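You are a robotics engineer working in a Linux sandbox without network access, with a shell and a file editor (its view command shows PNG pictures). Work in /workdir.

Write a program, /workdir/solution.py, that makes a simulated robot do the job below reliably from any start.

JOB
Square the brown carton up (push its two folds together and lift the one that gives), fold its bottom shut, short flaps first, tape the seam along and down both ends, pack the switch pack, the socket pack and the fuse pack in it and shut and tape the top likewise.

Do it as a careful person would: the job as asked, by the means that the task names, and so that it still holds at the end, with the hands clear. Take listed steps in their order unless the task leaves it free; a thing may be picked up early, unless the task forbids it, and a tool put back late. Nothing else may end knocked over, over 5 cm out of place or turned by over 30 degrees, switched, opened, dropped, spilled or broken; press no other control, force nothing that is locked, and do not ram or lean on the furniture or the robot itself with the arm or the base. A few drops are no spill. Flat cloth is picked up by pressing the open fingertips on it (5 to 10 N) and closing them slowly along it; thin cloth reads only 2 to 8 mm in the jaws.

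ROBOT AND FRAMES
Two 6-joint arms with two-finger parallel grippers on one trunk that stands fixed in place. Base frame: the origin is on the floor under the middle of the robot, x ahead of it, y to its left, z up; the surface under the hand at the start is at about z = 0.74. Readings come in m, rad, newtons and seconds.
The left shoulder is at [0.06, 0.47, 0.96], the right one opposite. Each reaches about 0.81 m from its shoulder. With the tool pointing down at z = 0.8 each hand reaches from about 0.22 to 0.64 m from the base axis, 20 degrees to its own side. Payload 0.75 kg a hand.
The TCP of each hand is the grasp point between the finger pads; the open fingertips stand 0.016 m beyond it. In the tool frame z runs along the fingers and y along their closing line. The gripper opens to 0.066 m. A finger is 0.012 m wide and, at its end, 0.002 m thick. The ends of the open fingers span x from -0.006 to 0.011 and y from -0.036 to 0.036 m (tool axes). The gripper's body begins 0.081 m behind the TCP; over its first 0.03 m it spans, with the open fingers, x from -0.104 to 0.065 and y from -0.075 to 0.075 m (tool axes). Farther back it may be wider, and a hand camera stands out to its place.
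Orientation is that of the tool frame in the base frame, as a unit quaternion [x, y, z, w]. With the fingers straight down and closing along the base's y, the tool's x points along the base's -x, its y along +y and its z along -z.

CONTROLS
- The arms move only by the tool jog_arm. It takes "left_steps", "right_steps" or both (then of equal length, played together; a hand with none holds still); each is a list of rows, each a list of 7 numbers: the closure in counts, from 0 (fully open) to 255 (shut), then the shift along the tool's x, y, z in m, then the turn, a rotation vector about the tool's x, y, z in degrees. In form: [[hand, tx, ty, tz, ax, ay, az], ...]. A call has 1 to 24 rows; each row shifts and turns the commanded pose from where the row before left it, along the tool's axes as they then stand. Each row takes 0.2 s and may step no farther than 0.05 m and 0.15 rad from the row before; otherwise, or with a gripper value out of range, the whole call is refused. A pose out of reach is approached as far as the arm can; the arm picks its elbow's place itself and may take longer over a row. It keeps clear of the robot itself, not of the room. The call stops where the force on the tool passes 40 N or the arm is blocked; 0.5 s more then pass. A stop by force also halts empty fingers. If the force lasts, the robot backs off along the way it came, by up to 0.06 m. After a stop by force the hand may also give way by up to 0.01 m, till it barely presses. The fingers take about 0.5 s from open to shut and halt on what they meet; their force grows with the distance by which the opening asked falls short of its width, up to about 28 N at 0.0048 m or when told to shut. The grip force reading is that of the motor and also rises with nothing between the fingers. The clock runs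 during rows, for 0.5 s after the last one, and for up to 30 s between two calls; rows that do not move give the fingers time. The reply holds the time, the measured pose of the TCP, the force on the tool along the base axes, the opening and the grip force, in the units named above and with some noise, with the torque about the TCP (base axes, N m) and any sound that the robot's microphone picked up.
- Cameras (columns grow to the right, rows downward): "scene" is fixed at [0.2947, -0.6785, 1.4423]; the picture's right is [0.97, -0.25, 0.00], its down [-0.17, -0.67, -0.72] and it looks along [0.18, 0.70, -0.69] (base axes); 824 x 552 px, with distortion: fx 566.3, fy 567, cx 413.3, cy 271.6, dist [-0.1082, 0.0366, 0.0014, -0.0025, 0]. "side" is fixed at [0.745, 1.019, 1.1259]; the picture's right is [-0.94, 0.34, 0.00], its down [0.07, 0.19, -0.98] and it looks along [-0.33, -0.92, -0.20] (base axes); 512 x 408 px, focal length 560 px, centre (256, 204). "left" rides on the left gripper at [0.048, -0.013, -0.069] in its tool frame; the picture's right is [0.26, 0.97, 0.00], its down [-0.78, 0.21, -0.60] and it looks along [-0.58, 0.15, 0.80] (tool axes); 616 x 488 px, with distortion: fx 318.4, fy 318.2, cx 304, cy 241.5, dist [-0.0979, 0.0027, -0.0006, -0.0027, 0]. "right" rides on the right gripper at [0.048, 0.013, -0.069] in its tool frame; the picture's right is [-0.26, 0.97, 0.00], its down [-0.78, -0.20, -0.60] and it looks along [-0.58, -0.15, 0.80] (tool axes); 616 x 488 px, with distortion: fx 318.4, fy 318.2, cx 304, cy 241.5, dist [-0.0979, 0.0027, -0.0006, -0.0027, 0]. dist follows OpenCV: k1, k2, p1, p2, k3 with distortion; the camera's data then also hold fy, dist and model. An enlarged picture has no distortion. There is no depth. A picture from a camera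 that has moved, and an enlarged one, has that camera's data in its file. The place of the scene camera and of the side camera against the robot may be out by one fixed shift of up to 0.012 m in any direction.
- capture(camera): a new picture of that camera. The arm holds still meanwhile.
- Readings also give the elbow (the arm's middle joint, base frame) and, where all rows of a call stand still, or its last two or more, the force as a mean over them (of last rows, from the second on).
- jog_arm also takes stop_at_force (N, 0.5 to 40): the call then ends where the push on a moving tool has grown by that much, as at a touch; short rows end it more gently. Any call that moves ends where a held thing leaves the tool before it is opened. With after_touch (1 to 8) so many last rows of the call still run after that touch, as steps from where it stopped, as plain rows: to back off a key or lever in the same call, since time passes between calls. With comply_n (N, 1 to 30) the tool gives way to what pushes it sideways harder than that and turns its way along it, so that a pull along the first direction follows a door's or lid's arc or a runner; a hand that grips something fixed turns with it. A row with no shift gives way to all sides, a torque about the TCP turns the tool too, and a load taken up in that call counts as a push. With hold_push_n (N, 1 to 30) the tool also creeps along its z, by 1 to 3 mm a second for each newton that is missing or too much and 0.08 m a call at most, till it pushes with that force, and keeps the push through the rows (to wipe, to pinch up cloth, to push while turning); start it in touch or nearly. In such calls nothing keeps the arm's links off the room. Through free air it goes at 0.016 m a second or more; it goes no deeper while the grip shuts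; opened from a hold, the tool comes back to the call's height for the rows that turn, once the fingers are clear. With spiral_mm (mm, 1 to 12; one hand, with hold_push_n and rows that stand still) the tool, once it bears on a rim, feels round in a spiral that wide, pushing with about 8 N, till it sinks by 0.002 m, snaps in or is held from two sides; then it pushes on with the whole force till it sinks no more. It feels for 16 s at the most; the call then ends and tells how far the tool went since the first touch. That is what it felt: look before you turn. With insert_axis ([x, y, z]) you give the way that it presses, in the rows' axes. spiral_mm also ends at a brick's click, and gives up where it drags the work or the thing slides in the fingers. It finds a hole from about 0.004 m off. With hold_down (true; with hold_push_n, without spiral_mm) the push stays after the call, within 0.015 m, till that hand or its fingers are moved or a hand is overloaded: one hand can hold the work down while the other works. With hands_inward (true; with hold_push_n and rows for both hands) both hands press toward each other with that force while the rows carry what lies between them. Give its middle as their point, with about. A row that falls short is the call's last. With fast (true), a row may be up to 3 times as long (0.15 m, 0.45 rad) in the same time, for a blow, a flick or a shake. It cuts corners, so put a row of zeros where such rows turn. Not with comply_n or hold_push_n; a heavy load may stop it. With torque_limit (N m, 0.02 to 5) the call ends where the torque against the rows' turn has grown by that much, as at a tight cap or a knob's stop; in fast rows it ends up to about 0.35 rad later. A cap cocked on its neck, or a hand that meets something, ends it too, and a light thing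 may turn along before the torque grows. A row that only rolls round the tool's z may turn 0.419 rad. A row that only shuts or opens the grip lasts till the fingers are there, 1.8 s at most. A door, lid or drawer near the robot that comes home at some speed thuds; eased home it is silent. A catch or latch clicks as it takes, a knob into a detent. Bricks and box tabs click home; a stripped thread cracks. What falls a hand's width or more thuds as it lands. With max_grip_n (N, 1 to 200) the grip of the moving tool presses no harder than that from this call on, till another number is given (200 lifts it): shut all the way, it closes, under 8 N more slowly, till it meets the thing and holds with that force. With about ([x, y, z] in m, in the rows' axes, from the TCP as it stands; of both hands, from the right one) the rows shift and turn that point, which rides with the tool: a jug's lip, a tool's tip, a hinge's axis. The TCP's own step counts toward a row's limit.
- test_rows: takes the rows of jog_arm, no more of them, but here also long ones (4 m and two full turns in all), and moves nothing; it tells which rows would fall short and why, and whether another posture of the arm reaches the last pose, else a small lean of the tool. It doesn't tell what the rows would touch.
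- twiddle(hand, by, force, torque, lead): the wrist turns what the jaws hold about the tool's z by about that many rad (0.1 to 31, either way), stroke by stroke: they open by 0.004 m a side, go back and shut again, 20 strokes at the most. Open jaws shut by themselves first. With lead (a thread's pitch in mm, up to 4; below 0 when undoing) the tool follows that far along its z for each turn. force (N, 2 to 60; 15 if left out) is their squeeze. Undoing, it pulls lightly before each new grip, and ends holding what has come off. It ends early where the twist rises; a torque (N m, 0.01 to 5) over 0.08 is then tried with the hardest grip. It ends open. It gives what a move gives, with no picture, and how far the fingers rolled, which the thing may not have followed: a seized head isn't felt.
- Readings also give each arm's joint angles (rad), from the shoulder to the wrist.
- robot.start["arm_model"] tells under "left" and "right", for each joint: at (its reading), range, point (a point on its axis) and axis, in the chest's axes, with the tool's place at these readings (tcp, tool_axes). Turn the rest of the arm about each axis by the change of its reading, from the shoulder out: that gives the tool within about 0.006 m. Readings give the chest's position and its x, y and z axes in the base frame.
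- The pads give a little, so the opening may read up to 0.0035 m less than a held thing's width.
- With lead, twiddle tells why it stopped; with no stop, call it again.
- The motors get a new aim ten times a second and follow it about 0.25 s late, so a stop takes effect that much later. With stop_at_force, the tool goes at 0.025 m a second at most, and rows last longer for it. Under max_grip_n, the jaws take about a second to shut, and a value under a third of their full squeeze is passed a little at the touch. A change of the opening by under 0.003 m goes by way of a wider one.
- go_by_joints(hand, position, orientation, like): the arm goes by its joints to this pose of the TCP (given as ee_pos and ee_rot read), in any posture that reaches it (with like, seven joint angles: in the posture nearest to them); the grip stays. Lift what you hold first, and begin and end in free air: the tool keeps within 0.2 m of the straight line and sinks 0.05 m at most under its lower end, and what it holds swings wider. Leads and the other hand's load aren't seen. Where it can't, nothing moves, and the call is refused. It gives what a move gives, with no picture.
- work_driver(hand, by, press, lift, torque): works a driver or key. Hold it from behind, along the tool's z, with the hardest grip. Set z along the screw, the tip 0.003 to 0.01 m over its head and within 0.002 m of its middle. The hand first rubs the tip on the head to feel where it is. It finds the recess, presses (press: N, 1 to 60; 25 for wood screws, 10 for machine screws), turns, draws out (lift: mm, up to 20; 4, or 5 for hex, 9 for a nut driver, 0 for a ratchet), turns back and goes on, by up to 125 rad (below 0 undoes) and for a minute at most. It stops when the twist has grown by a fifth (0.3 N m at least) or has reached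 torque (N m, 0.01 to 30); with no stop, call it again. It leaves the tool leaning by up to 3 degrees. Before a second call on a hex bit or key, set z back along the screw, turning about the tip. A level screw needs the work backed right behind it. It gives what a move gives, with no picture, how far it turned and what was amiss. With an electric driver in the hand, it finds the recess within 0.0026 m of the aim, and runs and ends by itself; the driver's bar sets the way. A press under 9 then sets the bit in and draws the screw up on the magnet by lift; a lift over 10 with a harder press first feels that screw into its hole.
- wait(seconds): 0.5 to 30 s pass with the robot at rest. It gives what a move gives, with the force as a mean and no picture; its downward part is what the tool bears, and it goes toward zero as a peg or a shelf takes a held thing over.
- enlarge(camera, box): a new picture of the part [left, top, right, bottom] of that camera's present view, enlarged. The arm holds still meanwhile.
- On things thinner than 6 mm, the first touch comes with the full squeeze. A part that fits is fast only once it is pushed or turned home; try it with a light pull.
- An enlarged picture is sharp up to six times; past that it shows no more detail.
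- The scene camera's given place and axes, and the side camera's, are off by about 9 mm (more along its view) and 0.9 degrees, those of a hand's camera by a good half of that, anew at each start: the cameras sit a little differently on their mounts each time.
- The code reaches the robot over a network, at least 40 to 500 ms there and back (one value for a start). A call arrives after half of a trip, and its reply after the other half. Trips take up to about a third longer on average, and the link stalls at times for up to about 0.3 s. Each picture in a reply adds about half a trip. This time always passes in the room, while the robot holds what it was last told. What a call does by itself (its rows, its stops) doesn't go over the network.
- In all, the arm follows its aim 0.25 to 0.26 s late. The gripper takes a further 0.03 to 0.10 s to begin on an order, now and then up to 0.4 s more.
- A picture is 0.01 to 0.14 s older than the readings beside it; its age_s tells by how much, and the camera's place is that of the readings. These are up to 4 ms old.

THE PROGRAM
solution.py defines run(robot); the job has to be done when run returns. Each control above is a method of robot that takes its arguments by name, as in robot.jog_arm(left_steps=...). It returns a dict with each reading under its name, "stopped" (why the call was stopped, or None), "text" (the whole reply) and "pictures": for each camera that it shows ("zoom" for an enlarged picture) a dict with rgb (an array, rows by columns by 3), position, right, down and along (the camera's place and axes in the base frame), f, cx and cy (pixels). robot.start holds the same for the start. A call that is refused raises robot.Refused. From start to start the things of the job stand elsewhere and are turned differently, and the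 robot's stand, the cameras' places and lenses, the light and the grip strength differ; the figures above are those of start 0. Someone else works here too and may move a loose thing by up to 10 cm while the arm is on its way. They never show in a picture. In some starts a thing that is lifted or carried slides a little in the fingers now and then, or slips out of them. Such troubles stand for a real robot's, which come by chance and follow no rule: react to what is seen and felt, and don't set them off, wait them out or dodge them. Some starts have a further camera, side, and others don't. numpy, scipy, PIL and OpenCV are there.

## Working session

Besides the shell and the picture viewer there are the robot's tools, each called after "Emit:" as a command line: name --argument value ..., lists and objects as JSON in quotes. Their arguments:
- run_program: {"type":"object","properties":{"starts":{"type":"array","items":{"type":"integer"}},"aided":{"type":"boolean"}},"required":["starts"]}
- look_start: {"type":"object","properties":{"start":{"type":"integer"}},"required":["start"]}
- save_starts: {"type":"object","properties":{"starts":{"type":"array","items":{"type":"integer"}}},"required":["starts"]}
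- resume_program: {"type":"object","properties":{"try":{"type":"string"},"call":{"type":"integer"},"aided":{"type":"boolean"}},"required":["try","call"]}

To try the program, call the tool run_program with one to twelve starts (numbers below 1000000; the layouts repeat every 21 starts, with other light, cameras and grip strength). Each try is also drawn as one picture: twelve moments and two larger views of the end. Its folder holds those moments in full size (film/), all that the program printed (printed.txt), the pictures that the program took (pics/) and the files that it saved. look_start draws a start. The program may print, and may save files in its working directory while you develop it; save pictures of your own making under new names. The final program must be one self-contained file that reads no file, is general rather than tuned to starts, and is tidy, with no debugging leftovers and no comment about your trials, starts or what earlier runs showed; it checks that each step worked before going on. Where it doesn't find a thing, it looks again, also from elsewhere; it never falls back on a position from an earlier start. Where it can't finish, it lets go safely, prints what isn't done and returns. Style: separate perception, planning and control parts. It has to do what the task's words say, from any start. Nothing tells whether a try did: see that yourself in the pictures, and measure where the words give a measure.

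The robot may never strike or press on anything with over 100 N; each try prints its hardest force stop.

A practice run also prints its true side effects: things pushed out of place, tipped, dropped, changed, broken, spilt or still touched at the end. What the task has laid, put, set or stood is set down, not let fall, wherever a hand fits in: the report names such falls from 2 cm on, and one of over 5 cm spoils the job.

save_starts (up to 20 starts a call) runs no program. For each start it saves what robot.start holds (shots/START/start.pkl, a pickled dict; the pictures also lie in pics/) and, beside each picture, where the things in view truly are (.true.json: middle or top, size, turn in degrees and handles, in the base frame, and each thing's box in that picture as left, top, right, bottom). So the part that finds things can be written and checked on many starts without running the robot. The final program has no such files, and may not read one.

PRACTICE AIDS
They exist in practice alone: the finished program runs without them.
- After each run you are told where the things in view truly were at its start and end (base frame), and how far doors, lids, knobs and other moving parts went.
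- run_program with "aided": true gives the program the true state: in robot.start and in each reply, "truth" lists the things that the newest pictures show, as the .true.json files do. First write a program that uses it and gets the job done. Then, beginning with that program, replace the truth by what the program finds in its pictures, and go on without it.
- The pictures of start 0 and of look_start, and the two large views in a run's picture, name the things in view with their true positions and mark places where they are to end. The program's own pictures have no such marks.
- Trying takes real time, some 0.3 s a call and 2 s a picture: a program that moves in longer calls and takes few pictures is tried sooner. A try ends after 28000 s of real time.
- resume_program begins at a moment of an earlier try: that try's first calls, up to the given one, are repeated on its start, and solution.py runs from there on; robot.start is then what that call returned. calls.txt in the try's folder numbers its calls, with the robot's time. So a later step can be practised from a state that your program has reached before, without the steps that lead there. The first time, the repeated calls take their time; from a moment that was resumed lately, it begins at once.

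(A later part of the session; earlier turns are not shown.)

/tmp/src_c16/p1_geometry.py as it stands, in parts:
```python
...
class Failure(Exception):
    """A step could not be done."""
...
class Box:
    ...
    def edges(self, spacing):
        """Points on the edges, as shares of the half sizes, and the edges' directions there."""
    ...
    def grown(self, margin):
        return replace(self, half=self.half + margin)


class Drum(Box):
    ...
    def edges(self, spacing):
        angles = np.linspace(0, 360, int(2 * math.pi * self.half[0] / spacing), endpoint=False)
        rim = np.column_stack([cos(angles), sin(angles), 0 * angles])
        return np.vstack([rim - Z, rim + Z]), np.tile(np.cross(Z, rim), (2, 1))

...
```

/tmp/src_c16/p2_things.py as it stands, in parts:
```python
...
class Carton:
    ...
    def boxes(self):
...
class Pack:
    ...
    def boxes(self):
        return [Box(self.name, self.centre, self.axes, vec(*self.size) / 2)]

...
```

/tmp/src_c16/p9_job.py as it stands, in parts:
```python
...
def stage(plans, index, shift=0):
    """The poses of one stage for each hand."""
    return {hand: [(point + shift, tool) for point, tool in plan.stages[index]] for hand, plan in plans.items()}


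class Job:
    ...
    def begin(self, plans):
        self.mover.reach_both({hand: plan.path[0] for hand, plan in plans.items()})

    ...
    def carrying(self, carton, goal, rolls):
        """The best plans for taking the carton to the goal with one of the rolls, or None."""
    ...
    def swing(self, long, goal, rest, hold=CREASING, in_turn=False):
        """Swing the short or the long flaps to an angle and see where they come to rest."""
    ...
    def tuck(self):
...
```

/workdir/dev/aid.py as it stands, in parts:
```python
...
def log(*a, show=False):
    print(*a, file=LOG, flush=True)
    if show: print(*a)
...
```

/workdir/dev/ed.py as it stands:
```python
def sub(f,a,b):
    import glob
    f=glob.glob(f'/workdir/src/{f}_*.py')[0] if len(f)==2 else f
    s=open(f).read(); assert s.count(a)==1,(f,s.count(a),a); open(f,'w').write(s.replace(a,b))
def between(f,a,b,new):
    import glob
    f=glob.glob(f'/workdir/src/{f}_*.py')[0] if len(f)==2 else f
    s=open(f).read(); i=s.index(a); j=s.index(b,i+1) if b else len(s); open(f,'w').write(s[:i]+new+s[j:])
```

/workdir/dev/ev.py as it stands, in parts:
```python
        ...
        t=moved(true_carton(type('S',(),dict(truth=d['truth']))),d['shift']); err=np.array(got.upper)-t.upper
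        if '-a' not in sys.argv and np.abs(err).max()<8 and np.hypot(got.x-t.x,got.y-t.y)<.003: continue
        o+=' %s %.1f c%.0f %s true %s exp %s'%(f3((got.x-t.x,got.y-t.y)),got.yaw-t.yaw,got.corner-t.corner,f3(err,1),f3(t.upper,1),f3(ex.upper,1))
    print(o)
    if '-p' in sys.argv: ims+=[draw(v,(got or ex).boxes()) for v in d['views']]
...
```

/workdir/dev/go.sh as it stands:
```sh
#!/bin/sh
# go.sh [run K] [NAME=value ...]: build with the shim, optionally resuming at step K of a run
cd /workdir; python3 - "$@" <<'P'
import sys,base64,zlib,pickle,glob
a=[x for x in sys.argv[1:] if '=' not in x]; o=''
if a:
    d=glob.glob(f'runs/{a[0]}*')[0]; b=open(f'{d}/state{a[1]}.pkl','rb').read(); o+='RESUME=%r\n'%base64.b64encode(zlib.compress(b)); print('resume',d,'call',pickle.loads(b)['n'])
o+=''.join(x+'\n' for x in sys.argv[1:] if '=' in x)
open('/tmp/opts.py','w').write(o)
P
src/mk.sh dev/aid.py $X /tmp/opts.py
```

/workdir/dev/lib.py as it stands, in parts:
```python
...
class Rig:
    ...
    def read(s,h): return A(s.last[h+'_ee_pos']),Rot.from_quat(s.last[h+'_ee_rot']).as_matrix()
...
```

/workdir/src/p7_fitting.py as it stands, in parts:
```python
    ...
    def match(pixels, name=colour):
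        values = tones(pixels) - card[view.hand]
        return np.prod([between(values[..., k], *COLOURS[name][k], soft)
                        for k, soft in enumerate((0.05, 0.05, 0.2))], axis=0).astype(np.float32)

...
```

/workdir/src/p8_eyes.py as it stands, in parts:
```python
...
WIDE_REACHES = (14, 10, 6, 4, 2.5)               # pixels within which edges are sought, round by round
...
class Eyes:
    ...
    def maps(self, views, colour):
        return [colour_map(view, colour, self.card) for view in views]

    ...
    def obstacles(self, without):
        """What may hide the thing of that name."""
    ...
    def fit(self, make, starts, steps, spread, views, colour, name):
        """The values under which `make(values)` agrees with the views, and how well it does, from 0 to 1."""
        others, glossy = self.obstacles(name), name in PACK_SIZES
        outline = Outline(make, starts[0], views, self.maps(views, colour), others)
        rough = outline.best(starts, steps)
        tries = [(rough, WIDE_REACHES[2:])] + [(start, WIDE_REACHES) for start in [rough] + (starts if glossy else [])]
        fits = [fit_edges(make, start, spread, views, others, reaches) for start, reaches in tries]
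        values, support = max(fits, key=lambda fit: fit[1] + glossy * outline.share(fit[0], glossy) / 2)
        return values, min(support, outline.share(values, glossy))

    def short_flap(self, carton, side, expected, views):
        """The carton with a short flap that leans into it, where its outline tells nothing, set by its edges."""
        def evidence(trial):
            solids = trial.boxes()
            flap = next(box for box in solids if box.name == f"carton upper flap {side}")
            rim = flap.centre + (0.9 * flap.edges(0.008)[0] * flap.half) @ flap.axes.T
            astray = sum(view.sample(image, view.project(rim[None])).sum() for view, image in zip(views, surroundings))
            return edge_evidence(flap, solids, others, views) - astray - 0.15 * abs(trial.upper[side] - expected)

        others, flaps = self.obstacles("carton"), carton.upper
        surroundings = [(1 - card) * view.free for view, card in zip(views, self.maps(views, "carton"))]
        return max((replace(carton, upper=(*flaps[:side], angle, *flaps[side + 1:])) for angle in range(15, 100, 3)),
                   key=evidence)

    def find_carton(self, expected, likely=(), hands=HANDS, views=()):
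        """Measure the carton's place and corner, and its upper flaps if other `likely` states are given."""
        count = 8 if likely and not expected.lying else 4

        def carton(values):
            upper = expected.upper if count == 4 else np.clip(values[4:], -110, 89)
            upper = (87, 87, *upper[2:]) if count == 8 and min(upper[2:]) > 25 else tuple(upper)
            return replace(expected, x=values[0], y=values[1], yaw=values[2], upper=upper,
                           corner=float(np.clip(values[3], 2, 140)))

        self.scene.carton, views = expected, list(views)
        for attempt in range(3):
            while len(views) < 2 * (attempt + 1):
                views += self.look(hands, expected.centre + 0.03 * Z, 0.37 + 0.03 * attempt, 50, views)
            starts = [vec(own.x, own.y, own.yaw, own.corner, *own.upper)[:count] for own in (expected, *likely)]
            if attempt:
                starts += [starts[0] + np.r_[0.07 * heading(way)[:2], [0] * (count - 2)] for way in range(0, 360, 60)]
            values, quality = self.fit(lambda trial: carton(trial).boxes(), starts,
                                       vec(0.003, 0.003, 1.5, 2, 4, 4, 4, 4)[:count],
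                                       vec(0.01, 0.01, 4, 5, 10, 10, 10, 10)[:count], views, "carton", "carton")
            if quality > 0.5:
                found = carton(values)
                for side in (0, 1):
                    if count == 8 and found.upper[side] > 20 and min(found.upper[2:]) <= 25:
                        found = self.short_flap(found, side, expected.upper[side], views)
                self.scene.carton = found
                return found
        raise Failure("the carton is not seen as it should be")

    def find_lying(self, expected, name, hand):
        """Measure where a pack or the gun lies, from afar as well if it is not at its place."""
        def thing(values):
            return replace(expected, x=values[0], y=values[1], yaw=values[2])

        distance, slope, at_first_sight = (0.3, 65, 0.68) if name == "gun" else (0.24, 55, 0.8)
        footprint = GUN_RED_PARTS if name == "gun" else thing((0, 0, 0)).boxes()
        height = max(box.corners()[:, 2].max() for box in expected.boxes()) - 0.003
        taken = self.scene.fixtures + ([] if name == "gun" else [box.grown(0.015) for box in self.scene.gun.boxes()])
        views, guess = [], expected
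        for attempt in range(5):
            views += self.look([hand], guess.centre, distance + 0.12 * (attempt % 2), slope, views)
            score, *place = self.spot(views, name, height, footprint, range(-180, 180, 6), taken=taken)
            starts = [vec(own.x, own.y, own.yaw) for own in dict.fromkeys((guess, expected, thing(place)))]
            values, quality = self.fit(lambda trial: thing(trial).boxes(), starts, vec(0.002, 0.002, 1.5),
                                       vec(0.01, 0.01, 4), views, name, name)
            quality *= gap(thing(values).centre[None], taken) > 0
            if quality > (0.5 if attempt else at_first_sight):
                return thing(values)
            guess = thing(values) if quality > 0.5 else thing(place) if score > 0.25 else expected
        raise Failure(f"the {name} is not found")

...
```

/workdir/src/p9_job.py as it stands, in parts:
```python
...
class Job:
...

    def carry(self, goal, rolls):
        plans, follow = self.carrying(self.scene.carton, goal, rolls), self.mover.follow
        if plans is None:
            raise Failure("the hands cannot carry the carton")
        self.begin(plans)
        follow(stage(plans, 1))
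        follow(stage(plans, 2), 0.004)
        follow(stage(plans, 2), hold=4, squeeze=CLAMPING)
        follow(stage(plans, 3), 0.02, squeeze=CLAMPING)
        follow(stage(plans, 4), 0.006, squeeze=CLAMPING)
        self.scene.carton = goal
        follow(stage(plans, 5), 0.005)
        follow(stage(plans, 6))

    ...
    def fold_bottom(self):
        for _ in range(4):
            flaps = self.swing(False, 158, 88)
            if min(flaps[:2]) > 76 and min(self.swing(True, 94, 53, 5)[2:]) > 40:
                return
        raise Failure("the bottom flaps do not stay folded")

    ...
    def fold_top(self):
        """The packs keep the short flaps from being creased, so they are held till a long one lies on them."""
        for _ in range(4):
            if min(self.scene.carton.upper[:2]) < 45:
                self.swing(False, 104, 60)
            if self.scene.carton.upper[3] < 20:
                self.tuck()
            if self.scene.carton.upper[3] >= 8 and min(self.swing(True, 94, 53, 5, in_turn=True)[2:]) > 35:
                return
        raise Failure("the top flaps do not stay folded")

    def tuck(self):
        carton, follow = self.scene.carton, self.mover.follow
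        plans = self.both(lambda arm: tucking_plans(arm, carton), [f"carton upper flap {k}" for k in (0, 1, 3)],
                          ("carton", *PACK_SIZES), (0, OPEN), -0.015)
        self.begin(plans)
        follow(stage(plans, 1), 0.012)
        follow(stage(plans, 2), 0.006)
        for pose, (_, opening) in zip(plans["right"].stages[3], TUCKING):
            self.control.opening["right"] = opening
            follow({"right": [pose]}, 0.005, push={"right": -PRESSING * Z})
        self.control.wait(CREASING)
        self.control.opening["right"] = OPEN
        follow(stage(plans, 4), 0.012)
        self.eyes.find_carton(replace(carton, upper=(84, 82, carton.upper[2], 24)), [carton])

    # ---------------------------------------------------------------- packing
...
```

```bash
cd /workdir; export OMP_NUM_THREADS=1; sed -i "s/^    print(o)$/    if got and not d['truth']: o+=' %s was %s exp %s'%(f3(got.upper,1),d['got'] and f3(d['got'].upper,1),f3(ex.upper,1))\n    print(o)/" dev/ev.py; time (python3 dev/ev.py 079 > /tmp/o0 & python3 dev/ev.py 078 081_start49 > /tmp/o1; wait); cat /tmp/o0 /tmp/o1
```

```text
079_start23/see159 q[0.88] (-3 2) -0.0 c-1 (-2 -4 0 1) true (89 91 52 52) exp (87 87 52 53)
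079_start25/see124 q[0.75] (-1 -4) -0.7 c1 (-3 -0 1 0) true (90 90 -0 -0) exp (88 88 0 0)
079_start28/see120 q[0.7] (-1 -2) -0.1 c-1 (-3 -4 -0 18) true (90 91 52 52) exp (90 93 53 53)
079_start28/see137 q[0.84] (-4 -1) 0.1 c-2 (-3 -4 -1 20) true (90 91 52 52) exp (87 87 51 72)
079_start28/see236 q[0.73] (-0 -0) -0.1 c-0 (0 2 20 1) true (-61 -60 1 1) exp (-60 -60 0 0)
079_start30/see273 q[0.76] (0 2) -0.2 c-0 (0 -3 21 3) true (-60 -60 1 1) exp (-60 -60 0 0)
079_start34/see271 q[0.82] (0 1) -0.1 c0 (0 1 15 1) true (-59 -60 1 1) exp (-60 -60 0 0)
079_start34/see482 q[0.68] (9 5) 1.2 c-0 (-1 -1 0 1) true (88 88 51 52) exp (87 87 51 53)
079_start42/see114 q[0.7] (-1 -4) 0.3 c-2 (0 0 -0 0) true (-0 -0 0 0) exp (0 0 0 0)
079_start42/see134 q[0.81] (1 -6) 0.5 c1 (-3 -1 1 -1) true (90 91 0 0) exp (88 88 0 0)
079_start42/see152 q[0.95] (0 -5) -0.2 c-0 (-3 -4 -1 1) true (90 91 52 52) exp (87 90 53 53)
079_start42/see169 q[0.87] (-1 -4) 0.1 c-1 (-3 -4 -1 1) true (90 91 52 52) exp (87 87 51 53)
079_start42/see229 q[0.77] (-0 -5) 0.1 c-0 (-3 -4 -1 -1) true (90 90 90 90) exp (90 90 90 90)
079_start42/see245 q[0.69] (-1 -6) -0.0 c-2 (0 0 -1 -1) true (-0 0 1 1) exp (0 0 0 0)
079_start42/see263 q[0.81] (-1 -4) -0.3 c0 (2 0 0 1) true (-59 -61 1 1) exp (-60 -60 0 0)
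079_start42/see282 q[0.76] (-1 -4) -0.0 c0 (2 1 0 2) true (-59 -60 -18 -16) exp (-57 -60 -18 -18)
079_start42/see296 q[0.74] (-2 -3) -0.0 c-0 (2 1 0 2) true (-59 -60 -18 -16) exp (-57 -59 -18 -14)
079_start42/see323 q[0.69] (-1 -3) -0.2 c0 (2 1 0 1) true (-59 -60 -18 -16) exp (-57 -59 -18 -14)
079_start42/see356 q[0.81] (0 -4) 0.4 c-0 (2 1 0 1) true (-59 -60 -18 -16) exp (-57 -59 -18 -14)
079_start42/see382 q[0.79] (-0 -4) 0.3 c-0 (-2 -2 -1 1) true (56 59 -18 -16) exp (60 60 -18 -14)
079_start42/see396 q[0.84] (-1 -5) 0.0 c0 (-1 0 -1 -0) true (88 72 -18 16) exp (84 82 -19 24)
079_start42/see432 q[0.93] (-1 -5) 0.3 c-0 (-2 -2 1 1) true (89 89 52 53) exp (87 86 53 53)
079_start42/see446 q[0.89] (-1 -6) 0.2 c1 (-2 -2 1 -0) true (89 89 51 53) exp (87 87 53 54)
079_start42/see462 q[0.75] (-2 -5) 0.3 c0 (-2 -2 1 -0) true (89 89 51 53) exp (87 87 52 52)
079_start42/see524 q[0.73] (0 -4) -0.1 c-0 (-3 -3 -1 -1) true (90 90 90 90) exp (90 90 90 90)
079_start43/see180 q[0.82] (-4 0) 0.6 c-1 (-3 -2 -1 1) true (90 89 52 52) exp (87 87 51 53)
079_start43/see281 q[0.79] (-1 1) -0.3 c-0 (1 -3 17 1) true (-61 -61 1 0) exp (-60 -60 0 0)
078_start10/see193 q[0.79] (4 -3) 0.1 c-1 (-4 -4 -39 -37) true (90 91 90 90) exp (87 87 51 54)
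078_start10/see342 q[0.49]
078_start12/see118 q[0.78] (-3 -1) -0.1 c0 (0 -0 2 -1) true (96 96 -0 -1) exp (88 88 0 0)
078_start12/see215 q[0.74] (-3 -1) 0.2 c0 (-3 -3 -1 -1) true (90 90 90 90) exp (90 90 90 90)
078_start12/see292 q[0.7] (-3 -3) 0.6 c-0 (-0 0 1 2) true (-61 -61 -15 -16) exp (-61 -61 -14 -14)
078_start12/see316 q[0.62] (-2 -2) 0.3 c-0 (-0 0 1 1) true (-61 -61 -15 -15) exp (-61 -61 -14 -14)
078_start12/see357 q[0.71] (-3 -1) -0.3 c0 (-0 0 1 1) true (-61 -61 -15 -15) exp (-61 -61 -14 -14)
078_start12/see458 q[0.84] (-4 -2) 0.3 c0 (-2 -2 1 0) true (89 89 51 52) exp (87 87 53 54)
078_start12/see484 q[0.9] (-3 -1) 0.4 c1 (-2 -2 1 0) true (89 89 51 52) exp (87 87 52 53)
078_start12/see542 q[0.73] (-3 -1) 0.0 c1 (-3 -3 -1 -1) true (90 90 90 90) exp (90 90 90 90)
078_start14/see251 q[0.74] (1 2) -0.3 c0 (1 3 17 3) true (-60 -60 1 1) exp (-60 -60 0 0)
078_start14/see387 q[0.61] (1 3) -0.3 c0 (2 4 -0 1) true (82 83 -17 21) exp (84 82 -17 24)
078_start16/see271 q[0.82] (-1 2) -0.2 c-0 (1 -0 19 2) true (-60 -60 1 1) exp (-60 -60 0 0)
078_start16/see515 q[0.57] (3 2) -0.1 c-0 (-3 -3 -1 -1) true (90 90 90 90) exp (90 90 90 90)
078_start19/see171 q[0.64] (0 0) -0.3 c0 (-3 -4 -39 -37) true (90 91 90 90) exp (87 87 51 53)
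078_start3/see262 q[0.73] (1 3) -0.3 c0 (2 -1 17 1) true (-60 -60 1 1) exp (-60 -60 0 0)
078_start3/see398 q[0.69] (2 3) -0.2 c-0 (1 2 -1 4) true (86 79 -17 21) exp (84 82 -16 24)
078_start9/see266 q[0.84] (-0 1) 0.1 c0 (1 1 17 2) true (-60 -61 1 1) exp (-60 -60 0 0)
081_start49/see085 q[0.77] (0 0 0 0) was (0 0 0 0) exp (0 0 0 0)
081_start49/see104 q[0.77] (90 93 0 -1) was (90 93 0 -1) exp (88 88 0 0)
081_start49/see122 q[0.88] (87 87 50 53) was (87 87 50 53) exp (90 93 53 53)
081_start49/see143 q[0.92] (87 87 50 53) was (87 87 50 53) exp (87 87 50 53)
081_start49/see209 q[0.78] (87 87 89 89) was (87 87 89 89) exp (90 90 90 90)
081_start49/see224 q[0.7] (0 0 0 0) was (0 0 0 0) exp (0 0 0 0)
081_start49/see237 q[0.85] (1 3 4 3) was (1 1 16 3) exp (0 0 0 0)
081_start49/see250 q[0.81] (0 3 4 3) was (-2 2 16 3) exp (1 1 16 3)
081_start49/see269 q[0.79] (-59 -58 3 3) was (-14 -58 60 1) exp (-60 -60 16 3)
081_start49/see287 q[0.8] (-59 -59 61 1) was (-14 -59 61 1) exp (-60 -60 60 1)
081_start49/see305 q[0.74] (-59 -58 -17 -14) was (-5 -110 -17 -14) exp (-14 -59 -18 -18)
081_start49/see331 q[0.73] (-5 -110 -17 -14) was (-5 -110 -17 -14) exp (-5 -110 -17 -14)
081_start49/see352 q[0.7] (-5 -110 -17 -14) was (-5 -110 -17 -14) exp (-5 -110 -17 -14)
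081_start49/see394 q[0.76] (-59 -58 -16 -14) was (15 -58 -16 -14) exp (60 60 -17 -14)
081_start49/see410 q[0.6] (90 -56 -15 18) was (90 -56 -15 18) exp (84 82 -16 24)
081_start49/see445 q[0.5] (99 -60 32 25) was (87 87 26 89) exp (90 86 53 53)
081_start49/see478 q[0.68] (87 87 42 66) was (87 87 27 89) exp (87 87 53 53)
081_start49/see511 q[0.58] (87 87 44 65) was (87 87 43 89) exp (87 87 53 53)
081_start49/see526 q[0.54] (87 87 65 89) was (87 87 65 89) exp (87 87 43 89)
081_start49/see541 q[0.73] (87 87 65 52) was (87 87 64 52) exp (87 87 65 89)
081_start49/see561 q[0.72] (87 87 64 52) was (87 87 64 52) exp (87 87 64 52)
081_start49/see601 q[0.7] (87 87 64 52) was (87 87 64 52) exp (87 87 64 52)
081_start49/see647 q[0.72] (87 87 64 52) was (87 87 64 52) exp (87 87 64 52)
081_start49/see693 q[0.68] (87 87 64 52) was (87 87 64 52) exp (87 87 64 52)
081_start49/see723 q[0.56] (87 87 65 89) was (87 87 40 89) exp (87 87 64 52)
real	1m21.073s
user	2m31.549s
sys	0m2.047s
```

```bash
cd /workdir; export OMP_NUM_THREADS=1; cat dev/cm.py; python3 dev/ev.py 079_start28/see236 079_start28/see120 -p
```

```text
# views of recorded calls with the result drawn, and their colour maps
exec(open('/workdir/dev/off.py').read())
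ims=[]
for f in sys.argv[1:]:
    d=seen(glob.glob('/workdir/runs/'+f+'*')[0]); e=d['eyes']; name='carton' if d['kind']=='carton' else d['args'][1]
    print(f,d['args'][0],e.card)
    for v,m in zip(d['views'],e.maps(d['views'],name)): ims+=[draw(v,(d['got'] or d['args'][0]).boxes()),(255*m*(.3+.7*v.free)).astype(np.uint8)]
sheet(ims,4,360)
079_start28/see120 q[0.7] (-1 -2) -0.1 c-1 (-3 -4 -0 18) true (90 91 52 52) exp (90 93 53 53)
079_start28/see236 q[0.73] (-0 -0) -0.1 c-0 (0 2 20 1) true (-61 -60 1 1) exp (-60 -60 0 0)
```

View /workdir/v/a.png

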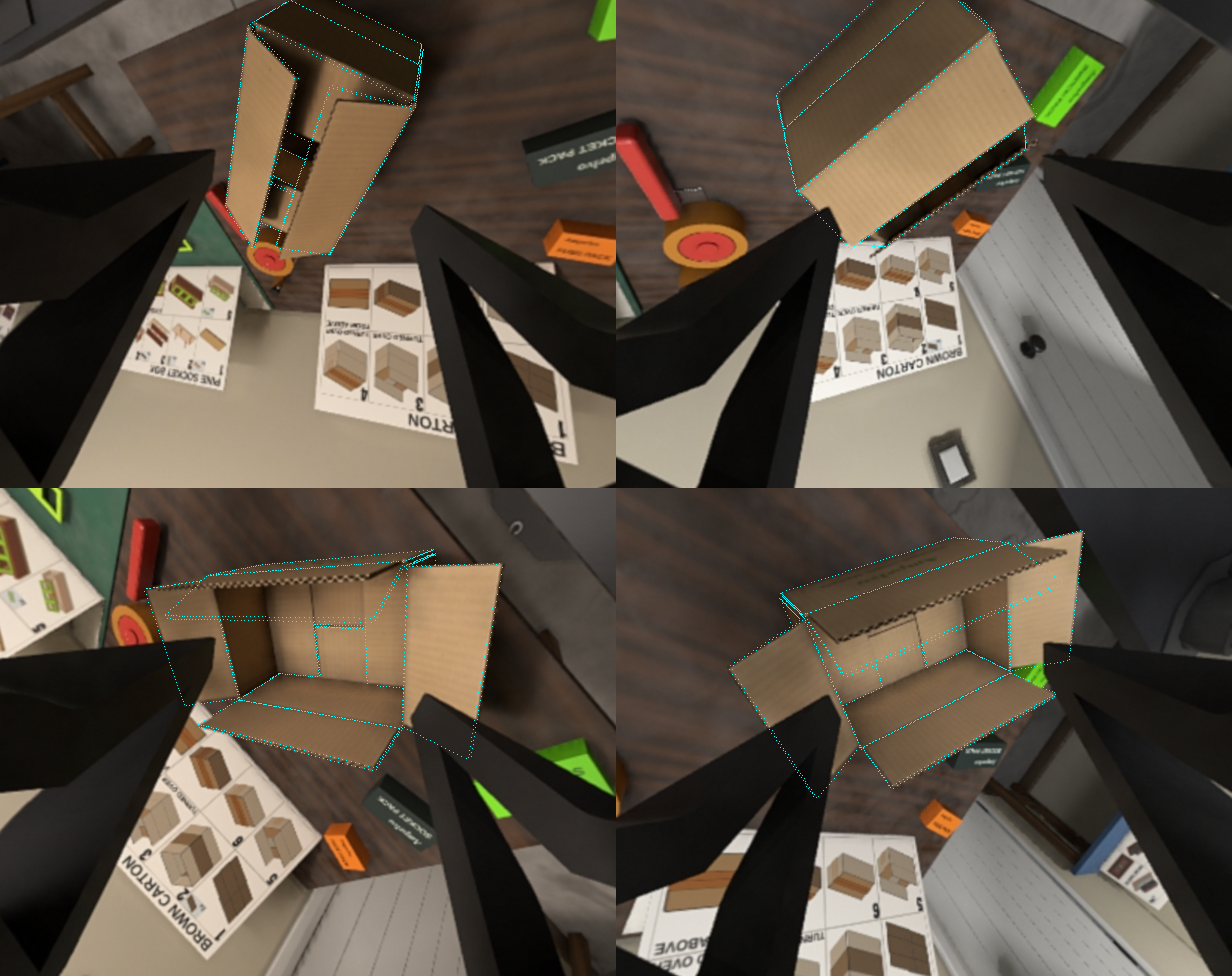

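```bash
cd /workdir; export OMP_NUM_THREADS=1; cat > /tmp/e1.py <<'EOF'
exec(open('/workdir/dev/ed.py').read())
sub('p8','''[(start, WIDE_REACHES) for start in [rough] + (starts if glossy else [])]''','''[(start, WIDE_REACHES) for start in [rough] + starts[:3 if glossy else 1]]''')
sub('p8','''    def short_flap(self, carton, side, expected, views):
        """The carton with a short flap that leans into it, where its outline tells nothing, set by its edges."""
''','''    def checked_flap(self, carton, side, expected, views):
        """The carton with a doubtful flap set by its own edges: of one that leans in, the outline tells nothing."""
''')
between('p8','''        others, flaps = self.obstacles("carton"), carton.upper''','''    def find_carton''','''        flaps = carton.upper
        low, high = sorted((flaps[side], expected))
        leaning, covered = side < 2 and flaps[side] > 20, side < 2 and min(flaps[2:]) > 25
        if covered or not leaning and high - low < 8:
            return carton
        angles = range(15, 100, 3) if leaning else [flaps[side], *np.arange(low - 4, high + 5, 2)]
        others = self.obstacles("carton")
        surroundings = [(1 - card) * view.free for view, card in zip(views, self.maps(views, "carton"))]
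        return max((replace(carton, upper=(*flaps[:side], angle, *flaps[side + 1:])) for angle in angles), key=evidence)

''')
sub('p8','''                for side in (0, 1):
                    if count == 8 and found.upper[side] > 20 and min(found.upper[2:]) <= 25:
                        found = self.short_flap(found, side, expected.upper[side], views)
''','''                for side in (3, 2, 1, 0) if count == 8 else ():
                    found = self.checked_flap(found, side, expected.upper[side], views)
''')
EOF
python3 /tmp/e1.py; sed -i 's/np.hypot(got.x-t.x,got.y-t.y)<.003/np.hypot(got.x-t.x,got.y-t.y)<(.007 if "start42" in f else .005)/' dev/ev.py; time (python3 dev/ev.py 079 077 > /tmp/o0 & python3 dev/ev.py 078 081_start49/see[234] 076 > /tmp/o1; wait); cat /tmp/o0 /tmp/o1
```

```text
079_start28/see137 q[0.84] (-4 -1) 0.1 c-2 (-3 -4 -1 20) true (90 91 52 52) exp (87 87 51 72)
079_start34/see482 q[0.68] (9 5) 1.2 c-0 (-1 -1 0 1) true (88 88 51 52) exp (87 87 51 53)
076_start32/see132 q[0.66] (-1 2) -0.5 c1 (8 4 1 2) true (91 89 -1 -0) exp (88 88 0 0)
078_start10/see193 q[0.79] (4 -3) 0.1 c-1 (-4 -4 -39 -37) true (90 91 90 90) exp (87 87 51 54)
078_start10/see342 q[0.49]
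078_start19/see171 q[0.64] (0 0) -0.3 c0 (-3 -4 -39 -37) true (90 91 90 90) exp (87 87 51 53)
078_start19/see395 q[0.76] (1 -1) -0.1 c0 (-1 -11 -1 0) true (85 77 -16 18) exp (84 82 -17 24)
081_start49/see209 q[0.78] (87 87 89 89) was (87 87 89 89) exp (90 90 90 90)
081_start49/see224 q[0.7] (0 0 0 0) was (0 0 0 0) exp (0 0 0 0)
081_start49/see237 q[0.85] (1 3 4 3) was (1 1 16 3) exp (0 0 0 0)
081_start49/see250 q[0.81] (0 3 4 3) was (-2 2 16 3) exp (1 1 16 3)
081_start49/see269 q[0.79] (-59 -58 1 3) was (-14 -58 60 1) exp (-60 -60 16 3)
081_start49/see287 q[0.8] (-59 -59 61 1) was (-14 -59 61 1) exp (-60 -60 60 1)
081_start49/see305 q[0.74] (-61 -58 -17 -14) was (-5 -110 -17 -14) exp (-14 -59 -18 -18)
081_start49/see331 q[0.73] (-5 -110 -17 -14) was (-5 -110 -17 -14) exp (-5 -110 -17 -14)
081_start49/see352 q[0.7] (-5 -110 -17 -14) was (-5 -110 -17 -14) exp (-5 -110 -17 -14)
081_start49/see394 q[0.76] (-61 -60 -16 -14) was (15 -58 -16 -14) exp (60 60 -17 -14)
081_start49/see410 q[0.6] (90 -58 -15 18) was (90 -56 -15 18) exp (84 82 -16 24)
081_start49/see445 q[0.77] (87 87 52 63) was (87 87 26 89) exp (90 86 53 53)
081_start49/see478 q[0.76] (87 87 63 66) was (87 87 27 89) exp (87 87 53 53)
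real	2m37.973s
user	4m40.321s
sys	0m1.633s
```

```bash
cd /workdir; export OMP_NUM_THREADS=1; grep -h "^482 see" runs/079_start34/log.txt; grep -h "^342 see" runs/078_start10/log.txt;  python3 dev/ev.py 079_start34/see482 078_start10/see342 -p
```

```text
482 see held n2 q[] 0s (6 0 -8)(-0 4 -0)
482 see carton n2 q[0.68] 0s err (9 5) 1.2 c-0 (-1 -1 0 1) BAD
342 see carton n2 q[0.53] 1s err (-1 1) 0.0 c1 (-6 -0 -0 2) 
078_start10/see342 q[0.49]
079_start34/see482 q[0.68] (9 5) 1.2 c-0 (-1 -1 0 1) true (88 88 51 52) exp (87 87 51 53)
```

View /workdir/v/a.png

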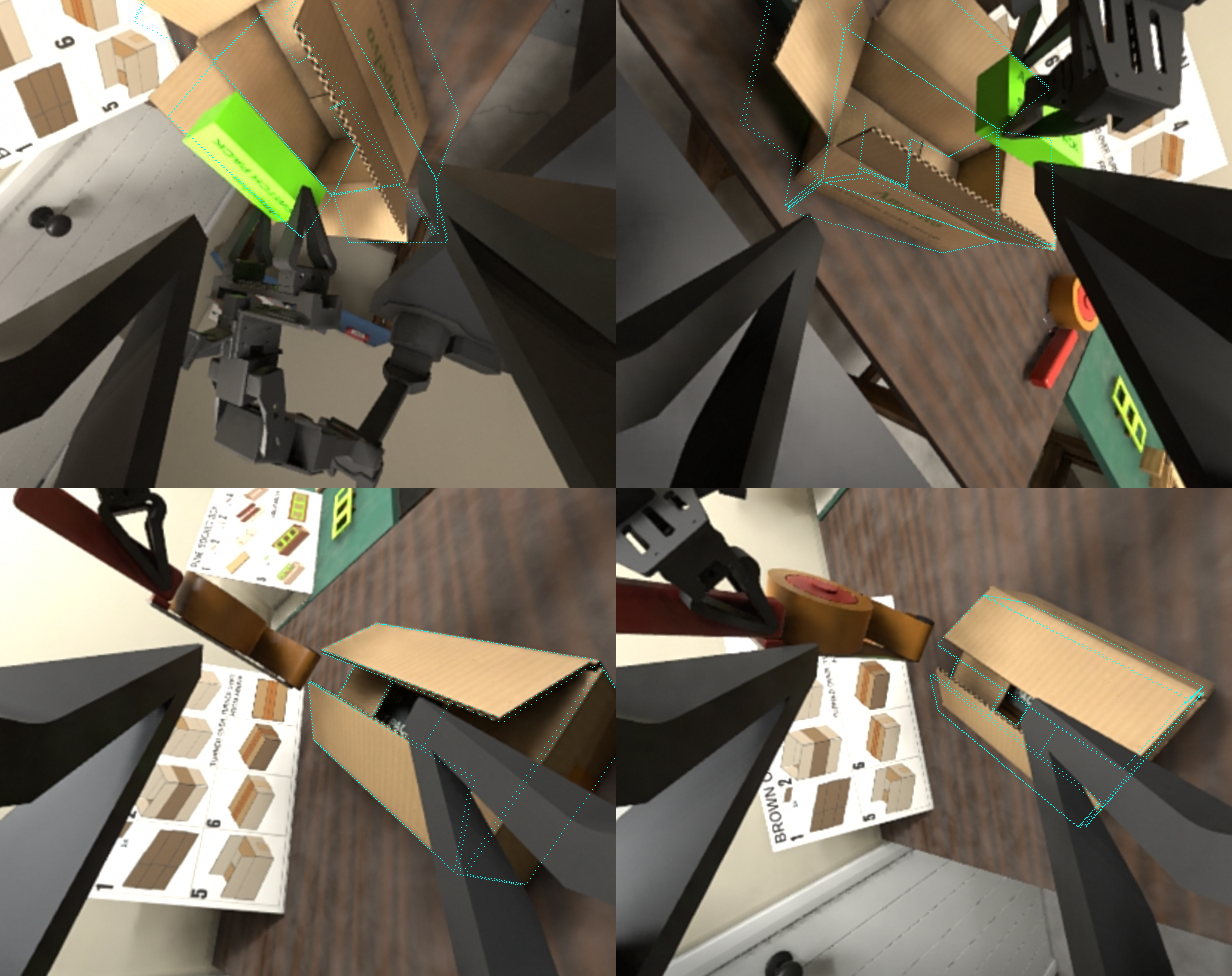

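```bash
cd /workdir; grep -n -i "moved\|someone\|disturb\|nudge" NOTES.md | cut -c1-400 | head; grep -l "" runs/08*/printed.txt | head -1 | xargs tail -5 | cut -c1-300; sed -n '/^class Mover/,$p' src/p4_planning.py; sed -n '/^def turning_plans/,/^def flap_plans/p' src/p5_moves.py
```

```text
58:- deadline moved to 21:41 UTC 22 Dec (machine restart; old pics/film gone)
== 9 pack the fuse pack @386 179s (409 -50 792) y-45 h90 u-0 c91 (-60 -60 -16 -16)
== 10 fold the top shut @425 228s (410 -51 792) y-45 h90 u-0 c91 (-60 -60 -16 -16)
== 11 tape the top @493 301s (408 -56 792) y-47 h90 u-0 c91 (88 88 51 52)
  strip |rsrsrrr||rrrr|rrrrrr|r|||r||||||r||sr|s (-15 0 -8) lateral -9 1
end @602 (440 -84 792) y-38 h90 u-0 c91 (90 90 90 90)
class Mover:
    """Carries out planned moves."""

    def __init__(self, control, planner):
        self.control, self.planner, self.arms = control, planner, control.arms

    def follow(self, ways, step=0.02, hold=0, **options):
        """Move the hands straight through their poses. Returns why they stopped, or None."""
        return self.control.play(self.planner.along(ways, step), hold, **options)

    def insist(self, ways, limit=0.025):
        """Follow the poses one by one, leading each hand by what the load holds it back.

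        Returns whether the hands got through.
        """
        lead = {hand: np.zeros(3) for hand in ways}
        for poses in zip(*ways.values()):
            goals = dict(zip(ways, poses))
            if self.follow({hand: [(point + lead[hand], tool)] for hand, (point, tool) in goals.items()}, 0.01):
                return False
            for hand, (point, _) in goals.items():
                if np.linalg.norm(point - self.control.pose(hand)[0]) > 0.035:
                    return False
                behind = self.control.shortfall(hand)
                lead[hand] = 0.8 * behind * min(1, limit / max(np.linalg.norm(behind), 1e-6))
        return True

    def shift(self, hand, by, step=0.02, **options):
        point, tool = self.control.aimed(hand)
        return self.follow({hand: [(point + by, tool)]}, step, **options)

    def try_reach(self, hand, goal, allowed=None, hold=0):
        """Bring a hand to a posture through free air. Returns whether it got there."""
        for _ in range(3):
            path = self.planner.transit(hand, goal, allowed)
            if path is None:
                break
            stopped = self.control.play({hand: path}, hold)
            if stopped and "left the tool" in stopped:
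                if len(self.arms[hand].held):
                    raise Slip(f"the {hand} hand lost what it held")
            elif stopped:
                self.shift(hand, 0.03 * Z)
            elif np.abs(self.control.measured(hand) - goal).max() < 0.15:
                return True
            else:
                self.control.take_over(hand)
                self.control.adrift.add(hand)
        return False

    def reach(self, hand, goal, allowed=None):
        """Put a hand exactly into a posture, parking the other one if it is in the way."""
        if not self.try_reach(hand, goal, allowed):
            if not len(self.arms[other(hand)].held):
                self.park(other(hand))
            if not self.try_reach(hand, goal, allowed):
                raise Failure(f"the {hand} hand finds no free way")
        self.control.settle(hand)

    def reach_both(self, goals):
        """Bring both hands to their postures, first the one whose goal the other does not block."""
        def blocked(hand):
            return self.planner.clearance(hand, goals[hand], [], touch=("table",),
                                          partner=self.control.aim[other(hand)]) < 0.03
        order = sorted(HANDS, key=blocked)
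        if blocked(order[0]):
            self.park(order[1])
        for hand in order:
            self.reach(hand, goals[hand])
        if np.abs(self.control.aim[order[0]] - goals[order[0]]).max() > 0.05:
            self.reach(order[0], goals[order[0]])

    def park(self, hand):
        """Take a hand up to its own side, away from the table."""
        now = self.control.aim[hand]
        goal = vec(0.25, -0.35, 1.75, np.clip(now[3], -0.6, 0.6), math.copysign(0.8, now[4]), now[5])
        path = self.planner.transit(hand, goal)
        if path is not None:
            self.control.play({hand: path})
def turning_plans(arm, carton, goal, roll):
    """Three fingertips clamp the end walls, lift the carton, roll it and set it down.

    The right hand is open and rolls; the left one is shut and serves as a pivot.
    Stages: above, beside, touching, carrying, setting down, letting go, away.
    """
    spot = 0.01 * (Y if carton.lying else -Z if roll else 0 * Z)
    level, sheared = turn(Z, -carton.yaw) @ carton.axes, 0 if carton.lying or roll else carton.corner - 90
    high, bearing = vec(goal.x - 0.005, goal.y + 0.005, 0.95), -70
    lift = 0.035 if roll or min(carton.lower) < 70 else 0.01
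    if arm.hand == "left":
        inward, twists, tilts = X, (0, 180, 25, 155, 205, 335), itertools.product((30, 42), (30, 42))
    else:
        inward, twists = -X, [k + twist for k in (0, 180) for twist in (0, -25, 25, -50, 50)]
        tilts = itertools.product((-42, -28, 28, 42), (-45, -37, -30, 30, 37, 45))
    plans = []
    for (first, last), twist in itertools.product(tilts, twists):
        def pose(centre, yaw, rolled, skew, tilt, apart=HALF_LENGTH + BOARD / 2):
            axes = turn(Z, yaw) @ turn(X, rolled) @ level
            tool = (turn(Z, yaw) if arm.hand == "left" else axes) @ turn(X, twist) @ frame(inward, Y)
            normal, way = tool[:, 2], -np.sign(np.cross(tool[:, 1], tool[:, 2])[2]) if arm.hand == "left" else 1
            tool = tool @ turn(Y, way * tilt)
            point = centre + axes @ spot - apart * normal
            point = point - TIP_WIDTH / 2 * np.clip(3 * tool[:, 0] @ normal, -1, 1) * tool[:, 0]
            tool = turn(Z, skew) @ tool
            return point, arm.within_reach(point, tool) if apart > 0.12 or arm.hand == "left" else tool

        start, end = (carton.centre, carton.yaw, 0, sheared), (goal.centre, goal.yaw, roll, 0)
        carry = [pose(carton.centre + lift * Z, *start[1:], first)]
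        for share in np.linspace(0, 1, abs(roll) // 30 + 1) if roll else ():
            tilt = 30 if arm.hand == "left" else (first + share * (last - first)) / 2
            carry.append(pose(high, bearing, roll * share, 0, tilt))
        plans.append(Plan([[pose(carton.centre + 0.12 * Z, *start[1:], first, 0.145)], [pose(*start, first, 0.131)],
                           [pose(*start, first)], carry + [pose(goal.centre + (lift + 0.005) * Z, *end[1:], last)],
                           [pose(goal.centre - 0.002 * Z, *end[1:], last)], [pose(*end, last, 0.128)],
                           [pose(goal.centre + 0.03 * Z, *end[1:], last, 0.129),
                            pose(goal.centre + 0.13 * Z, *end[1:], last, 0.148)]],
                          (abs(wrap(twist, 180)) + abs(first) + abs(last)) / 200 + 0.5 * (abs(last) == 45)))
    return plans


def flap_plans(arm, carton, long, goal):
```

```bash
cd /workdir; python3 - <<'EOF'
import glob,re
n=0
for f in sorted(glob.glob('runs/*/log.txt')):
    prev=None; k=0
    for l in open(f):
        m=re.match(r'(\d+) t\d+ (\w+) (\S+) .*\| \((-?\d+) (-?\d+) (-?\d+)\)',l)
        if not m: continue
        p=[int(x) for x in m.groups()[3:]]; k+=1
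        if prev and re.match('begin|look|hold_carton',m.group(3)) and ((p[0]-prev[0])**2+(p[1]-prev[1])**2)**.5>22 and abs(p[2]-prev[2])<5: print(f[5:-8],m.group(1),m.group(3),prev,p)
        prev=p
    n+=k>200
print(n)
EOF
sed -n '/^class Control/,$p' src/p3_control.py
```

```text
37
class Control:
    """Plays joint paths as jog rows, with friction, gravity and the wanted push fed forward."""

    def __init__(self, robot):
        self.robot = robot
        self.arms = {hand: Arm(hand) for hand in HANDS}
        self.reading = robot.start
        self.sounds = []
        self.aim, self.command, self.trend, self.push = {}, {}, {}, {}
        self.opening = {hand: OPEN for hand in HANDS}
        self.adrift = set(HANDS)                 # hands whose commanded pose is not known exactly
        for hand in HANDS:
            self.take_over(hand)

    def note(self, reply):
        if "left_ee_pos" in reply:
            self.reading = reply
        for line in reply.get("text", "").splitlines():
            if "heard:" in line:
                self.sounds += [sound.strip() for sound in line.split("heard:")[1].split(",")]
        return reply

    def measured(self, hand):
        """Joint angles now; they are worked out from the tool's pose, which is read more finely."""
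        read = np.delete(self.reading[hand + "_joint angles"], 2)
        tool = Rotation.from_quat(self.reading[hand + "_ee_rot"]).as_matrix()
        fine = self.arms[hand].read_joints(np.array(self.reading[hand + "_ee_pos"]), tool, read[4] < 0)
        return fine if np.abs(fine - read).max() < 0.015 else read

    def take_over(self, hand):
        """Go on from where the hand is."""
        self.aim[hand] = self.measured(hand)
        self.command[hand] = self.arms[hand].read_pose(self.aim[hand])
        self.trend[hand], self.push[hand] = np.zeros(6), np.zeros(3)

    def pose(self, hand):
        return self.arms[hand].pose(self.measured(hand))

    def aimed(self, hand):
        return self.arms[hand].pose(self.aim[hand])

    def shortfall(self, hand):
        """From the fingertips to where they are told to be."""
        return self.aimed(hand)[0] - self.pose(hand)[0]

    def width(self, hand):
        return self.reading[hand + "_grip_width"]

    def check_hold(self, hand, width):
        if abs(self.width(hand) - width) > 0.008:
            raise Slip(f"the {hand} hand lost what it held")

    def feed_forward(self, hand, q, trend, push):
        arm = self.arms[hand]
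        ahead = q + FRICTION_LAG * trend - (SOFTNESS * arm.torques(q, push)).sum(0)
        return arm.read_pose(np.clip(ahead, JOINT_RANGE[:, 0] + 0.002, JOINT_RANGE[:, 1] - 0.002))

    def rows(self, hand, path, pushes):
        """Jog rows for a joint path, each with the state that it leaves. A new push sets in over the first rows."""
        closure = round(255 * (1 - self.opening[hand] / OPEN))
        last, trend, (point, tool) = self.aim[hand], self.trend[hand], self.command[hand]
        out = []
        for k, q in enumerate(path):
            trend = np.clip(trend + (q - last) / 0.0007, -1, 1)
            last, force = q, pushes[k] + (self.push[hand] - pushes[0]) * max(0, 1 - (k + 1) / min(len(path), 4))
            goal, goal_tool = self.feed_forward(hand, q, trend, force)
            shift, twist = tool.T @ (goal - point), to_rotvec(tool.T @ goal_tool)
            shift *= min(1, 0.049 / max(np.linalg.norm(shift), 1e-9))
            twist *= min(1, 0.149 / max(np.linalg.norm(twist), 1e-9))
            point, tool = point + tool @ shift, tool @ from_rotvec(twist)
            out.append(([closure, *shift.tolist(), *np.degrees(twist).tolist()], (q, trend, force, (point, tool))))
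        return out

    def play(self, paths, hold=0, push=None, squeeze=0, **options):
        """Play the hands' joint paths together. Returns why the move was stopped, or None.

        The fingertips push with the forces in `push`, and toward each other with `squeeze`.
        """
        count = max(len(path) for path in paths.values()) + hold
        paths = {hand: np.array([*path, *[path[-1]] * (count - len(path))]) for hand, path in paths.items()}
        pushes = {hand: np.zeros((count, 3)) + (push or {}).get(hand, 0) for hand in paths}
        if squeeze:
            tips = {hand: self.arms[hand].pose(paths.get(hand, self.aim[hand]))[0] for hand in HANDS}
            pushes = {hand: own + squeeze * unit(tips[other(hand)] - tips[hand]) for hand, own in pushes.items()}
        rows = {hand: self.rows(hand, path, pushes[hand]) for hand, path in paths.items()}
        for first in range(0, count, ROWS_PER_CALL):
            parts = {hand: own[first:first + ROWS_PER_CALL] for hand, own in rows.items()}
            steps = {hand + "_steps": [row for row, _ in part] for hand, part in parts.items()}
            stopped = self.note(self.robot.jog_arm(**steps, **options))["stopped"]
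            for hand, part in parts.items():
                self.aim[hand], self.trend[hand], self.push[hand], self.command[hand] = part[-1][1]
            if stopped or any(np.linalg.norm(self.shortfall(hand)) > 0.085 for hand in parts):
                for hand in HANDS:
                    self.take_over(hand)
                self.adrift = set(HANDS)
                return stopped or "an arm fell short"
        return None

    def settle(self, hand, tolerance=0.004):
        """In free air: put the hand on its aim by its joints if it has come to rest off it."""
        q = self.aim[hand]
        askew = np.linalg.norm(to_rotvec(self.pose(hand)[1].T @ self.aimed(hand)[1]))
        if hand not in self.adrift and np.linalg.norm(self.shortfall(hand)) < tolerance and askew < 0.025:
            return
        trend = np.clip((q - self.measured(hand)) / 0.003, -1, 1)
        point, tool = self.feed_forward(hand, q, trend, np.zeros(3))
        try:
            self.note(self.robot.go_by_joints(hand=hand, position=point.tolist(), like=np.insert(q, 2, 0).tolist(),
                                              orientation=Rotation.from_matrix(tool).as_quat().tolist()))
        except self.robot.Refused:
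            self.take_over(hand)
            return
        self.command[hand], self.trend[hand] = (point, tool), trend
        self.adrift.discard(hand)

    def grip(self, hand, opening, **options):
        self.opening[hand] = opening
        return self.play({hand: [self.aim[hand]]}, **options)

    def wait(self, seconds):
        self.note(self.robot.wait(seconds=seconds))

    def capture(self, hand):
        return self.note(self.robot.capture(camera=hand))["pictures"][hand]
```

```bash
cd /workdir; export OMP_NUM_THREADS=1; cat > /tmp/e1.py <<'EOF'
exec(open('/workdir/dev/ed.py').read())
sub('p8','''        taken = self.scene.fixtures + ([] if name == "gun" else [box.grown(0.015) for box in self.scene.gun.boxes()])
''','''        alike = [box for box in self.scene.boxes((name,)) if box.name.startswith(("gun", "carton wall"))]
        taken = self.scene.fixtures + ([] if name == "gun" else [box.grown(0.013) for box in alike])
''')
between('p9','    def carry(self, goal, rolls):','''        follow(stage(plans, 2), 0.004)''','''    def flank(self, goal, rolls):
        """Bring the hands down beside the carton's ends. Returns their plans for carrying it."""
        for _ in range(3):
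            plans = self.carrying(self.scene.carton, goal, rolls)
            if plans is None:
                break
            self.begin(plans)
            if not self.mover.follow(stage(plans, 1)):
                return plans
            self.mover.follow(stage(plans, 0))
            self.eyes.find_carton(self.scene.carton)
        raise Failure("the hands cannot carry the carton")

    def carry(self, goal, rolls):
        plans, follow = self.flank(goal, rolls), self.mover.follow
''')
between('p9','''        for _ in range(4):
            if min(self.scene.carton.upper[:2]) < 45:''','''        raise Failure("the top flaps do not''','''        flaps = self.scene.carton.upper
        for _ in range(5):
            if min(flaps[:2]) < 30 and max(flaps[2:]) > 8:
                flaps = self.swing(True, -34, -18, 6)
            if min(flaps[:2]) < 45:
                flaps = self.swing(False, 104, 60)
            if min(flaps[:2]) >= 30 and flaps[3] < 20:
                flaps = self.tuck()
            if min(flaps[:2]) >= 30 and flaps[3] >= 8:
                flaps = self.swing(True, 94, 53, 5, in_turn=True)
                if min(flaps[2:]) > 35:
                    return
''')
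sub('p9','''        self.eyes.find_carton(replace(carton, upper=(84, 82, carton.upper[2], 24)), [carton])
''','''        return self.eyes.find_carton(replace(carton, upper=(84, 82, carton.upper[2], 24)), [carton]).upper
''')
sub('p9','''    def tuck(self):
''','''    def tuck(self):
        """Hold both short flaps down and draw the far long flap over them. Returns where the flaps come to rest."""
''')
EOF
python3 /tmp/e1.py; sed -n '/^def tucking_plans/,/^def /p' src/p5_moves.py | head -12; time (python3 dev/ly.py 0 079 081_start49 > /tmp/o0 & python3 dev/ly.py 1 079 081_start49 > /tmp/o1; wait); cat /tmp/o0 /tmp/o1; dev/go.sh TRUST=True
```

```text
def tucking_plans(arm, carton):
    """The right hand's inner finger holds its short flap down and the outer one folds the far long flap on to it.

    The left hand holds the other short flap. Stages: above, over the flap, holding it down, folding, away.
    """
    if arm.hand == "left":
        return pressing_plans(arm, carton)
    u, w, _ = carton.axes.T
    plans = []
    for sign, lean in itertools.product((1, -1), (10, 20, 30)):
        def pose(across, height, tilt, opening=OPEN, back=0.0):
            tool = turn(u, tilt) @ frame(pointing((-u, lean)), sign * w)
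079_start42/see076 switch pack ok [(0.96, 8, 0)]
079_start42/see364 fuse pack ok [(0.22, 6, 0), (0.86, 6, 0)]
[(('fuse pack', 'ok', 1, False), 11), (('fuse pack', 'ok', 2, False), 9), (('fuse pack', 'ok', 2, True), 1), (('gun', 'ok', 1, False), 22), (('gun', 'ok', 2, False), 1), (('socket pack', 'ok', 1, False), 5), (('socket pack', 'ok', 2, False), 8), (('switch pack', 'ok', 1, False), 11), (('switch pack', 'ok', 1, True), 1), (('switch pack', 'ok', 2, False), 2)]
079_start42/see284 switch pack ok [(0.97, 6, 0)]
081_start49/see369 fuse pack more [(0.0, 279, -6), (0.42, 326, -22)]
[(('fuse pack', 'more', 2, True), 1), (('fuse pack', 'ok', 1, False), 12), (('fuse pack', 'ok', 2, False), 10), (('gun', 'ok', 1, False), 14), (('gun', 'ok', 2, False), 8), (('socket pack', 'ok', 1, False), 5), (('socket pack', 'ok', 2, False), 6), (('switch pack', 'ok', 1, False), 11), (('switch pack', 'ok', 1, True), 1), (('switch pack', 'ok', 2, False), 2)]
real	0m33.638s
user	1m2.191s
sys	0m1.153s
```

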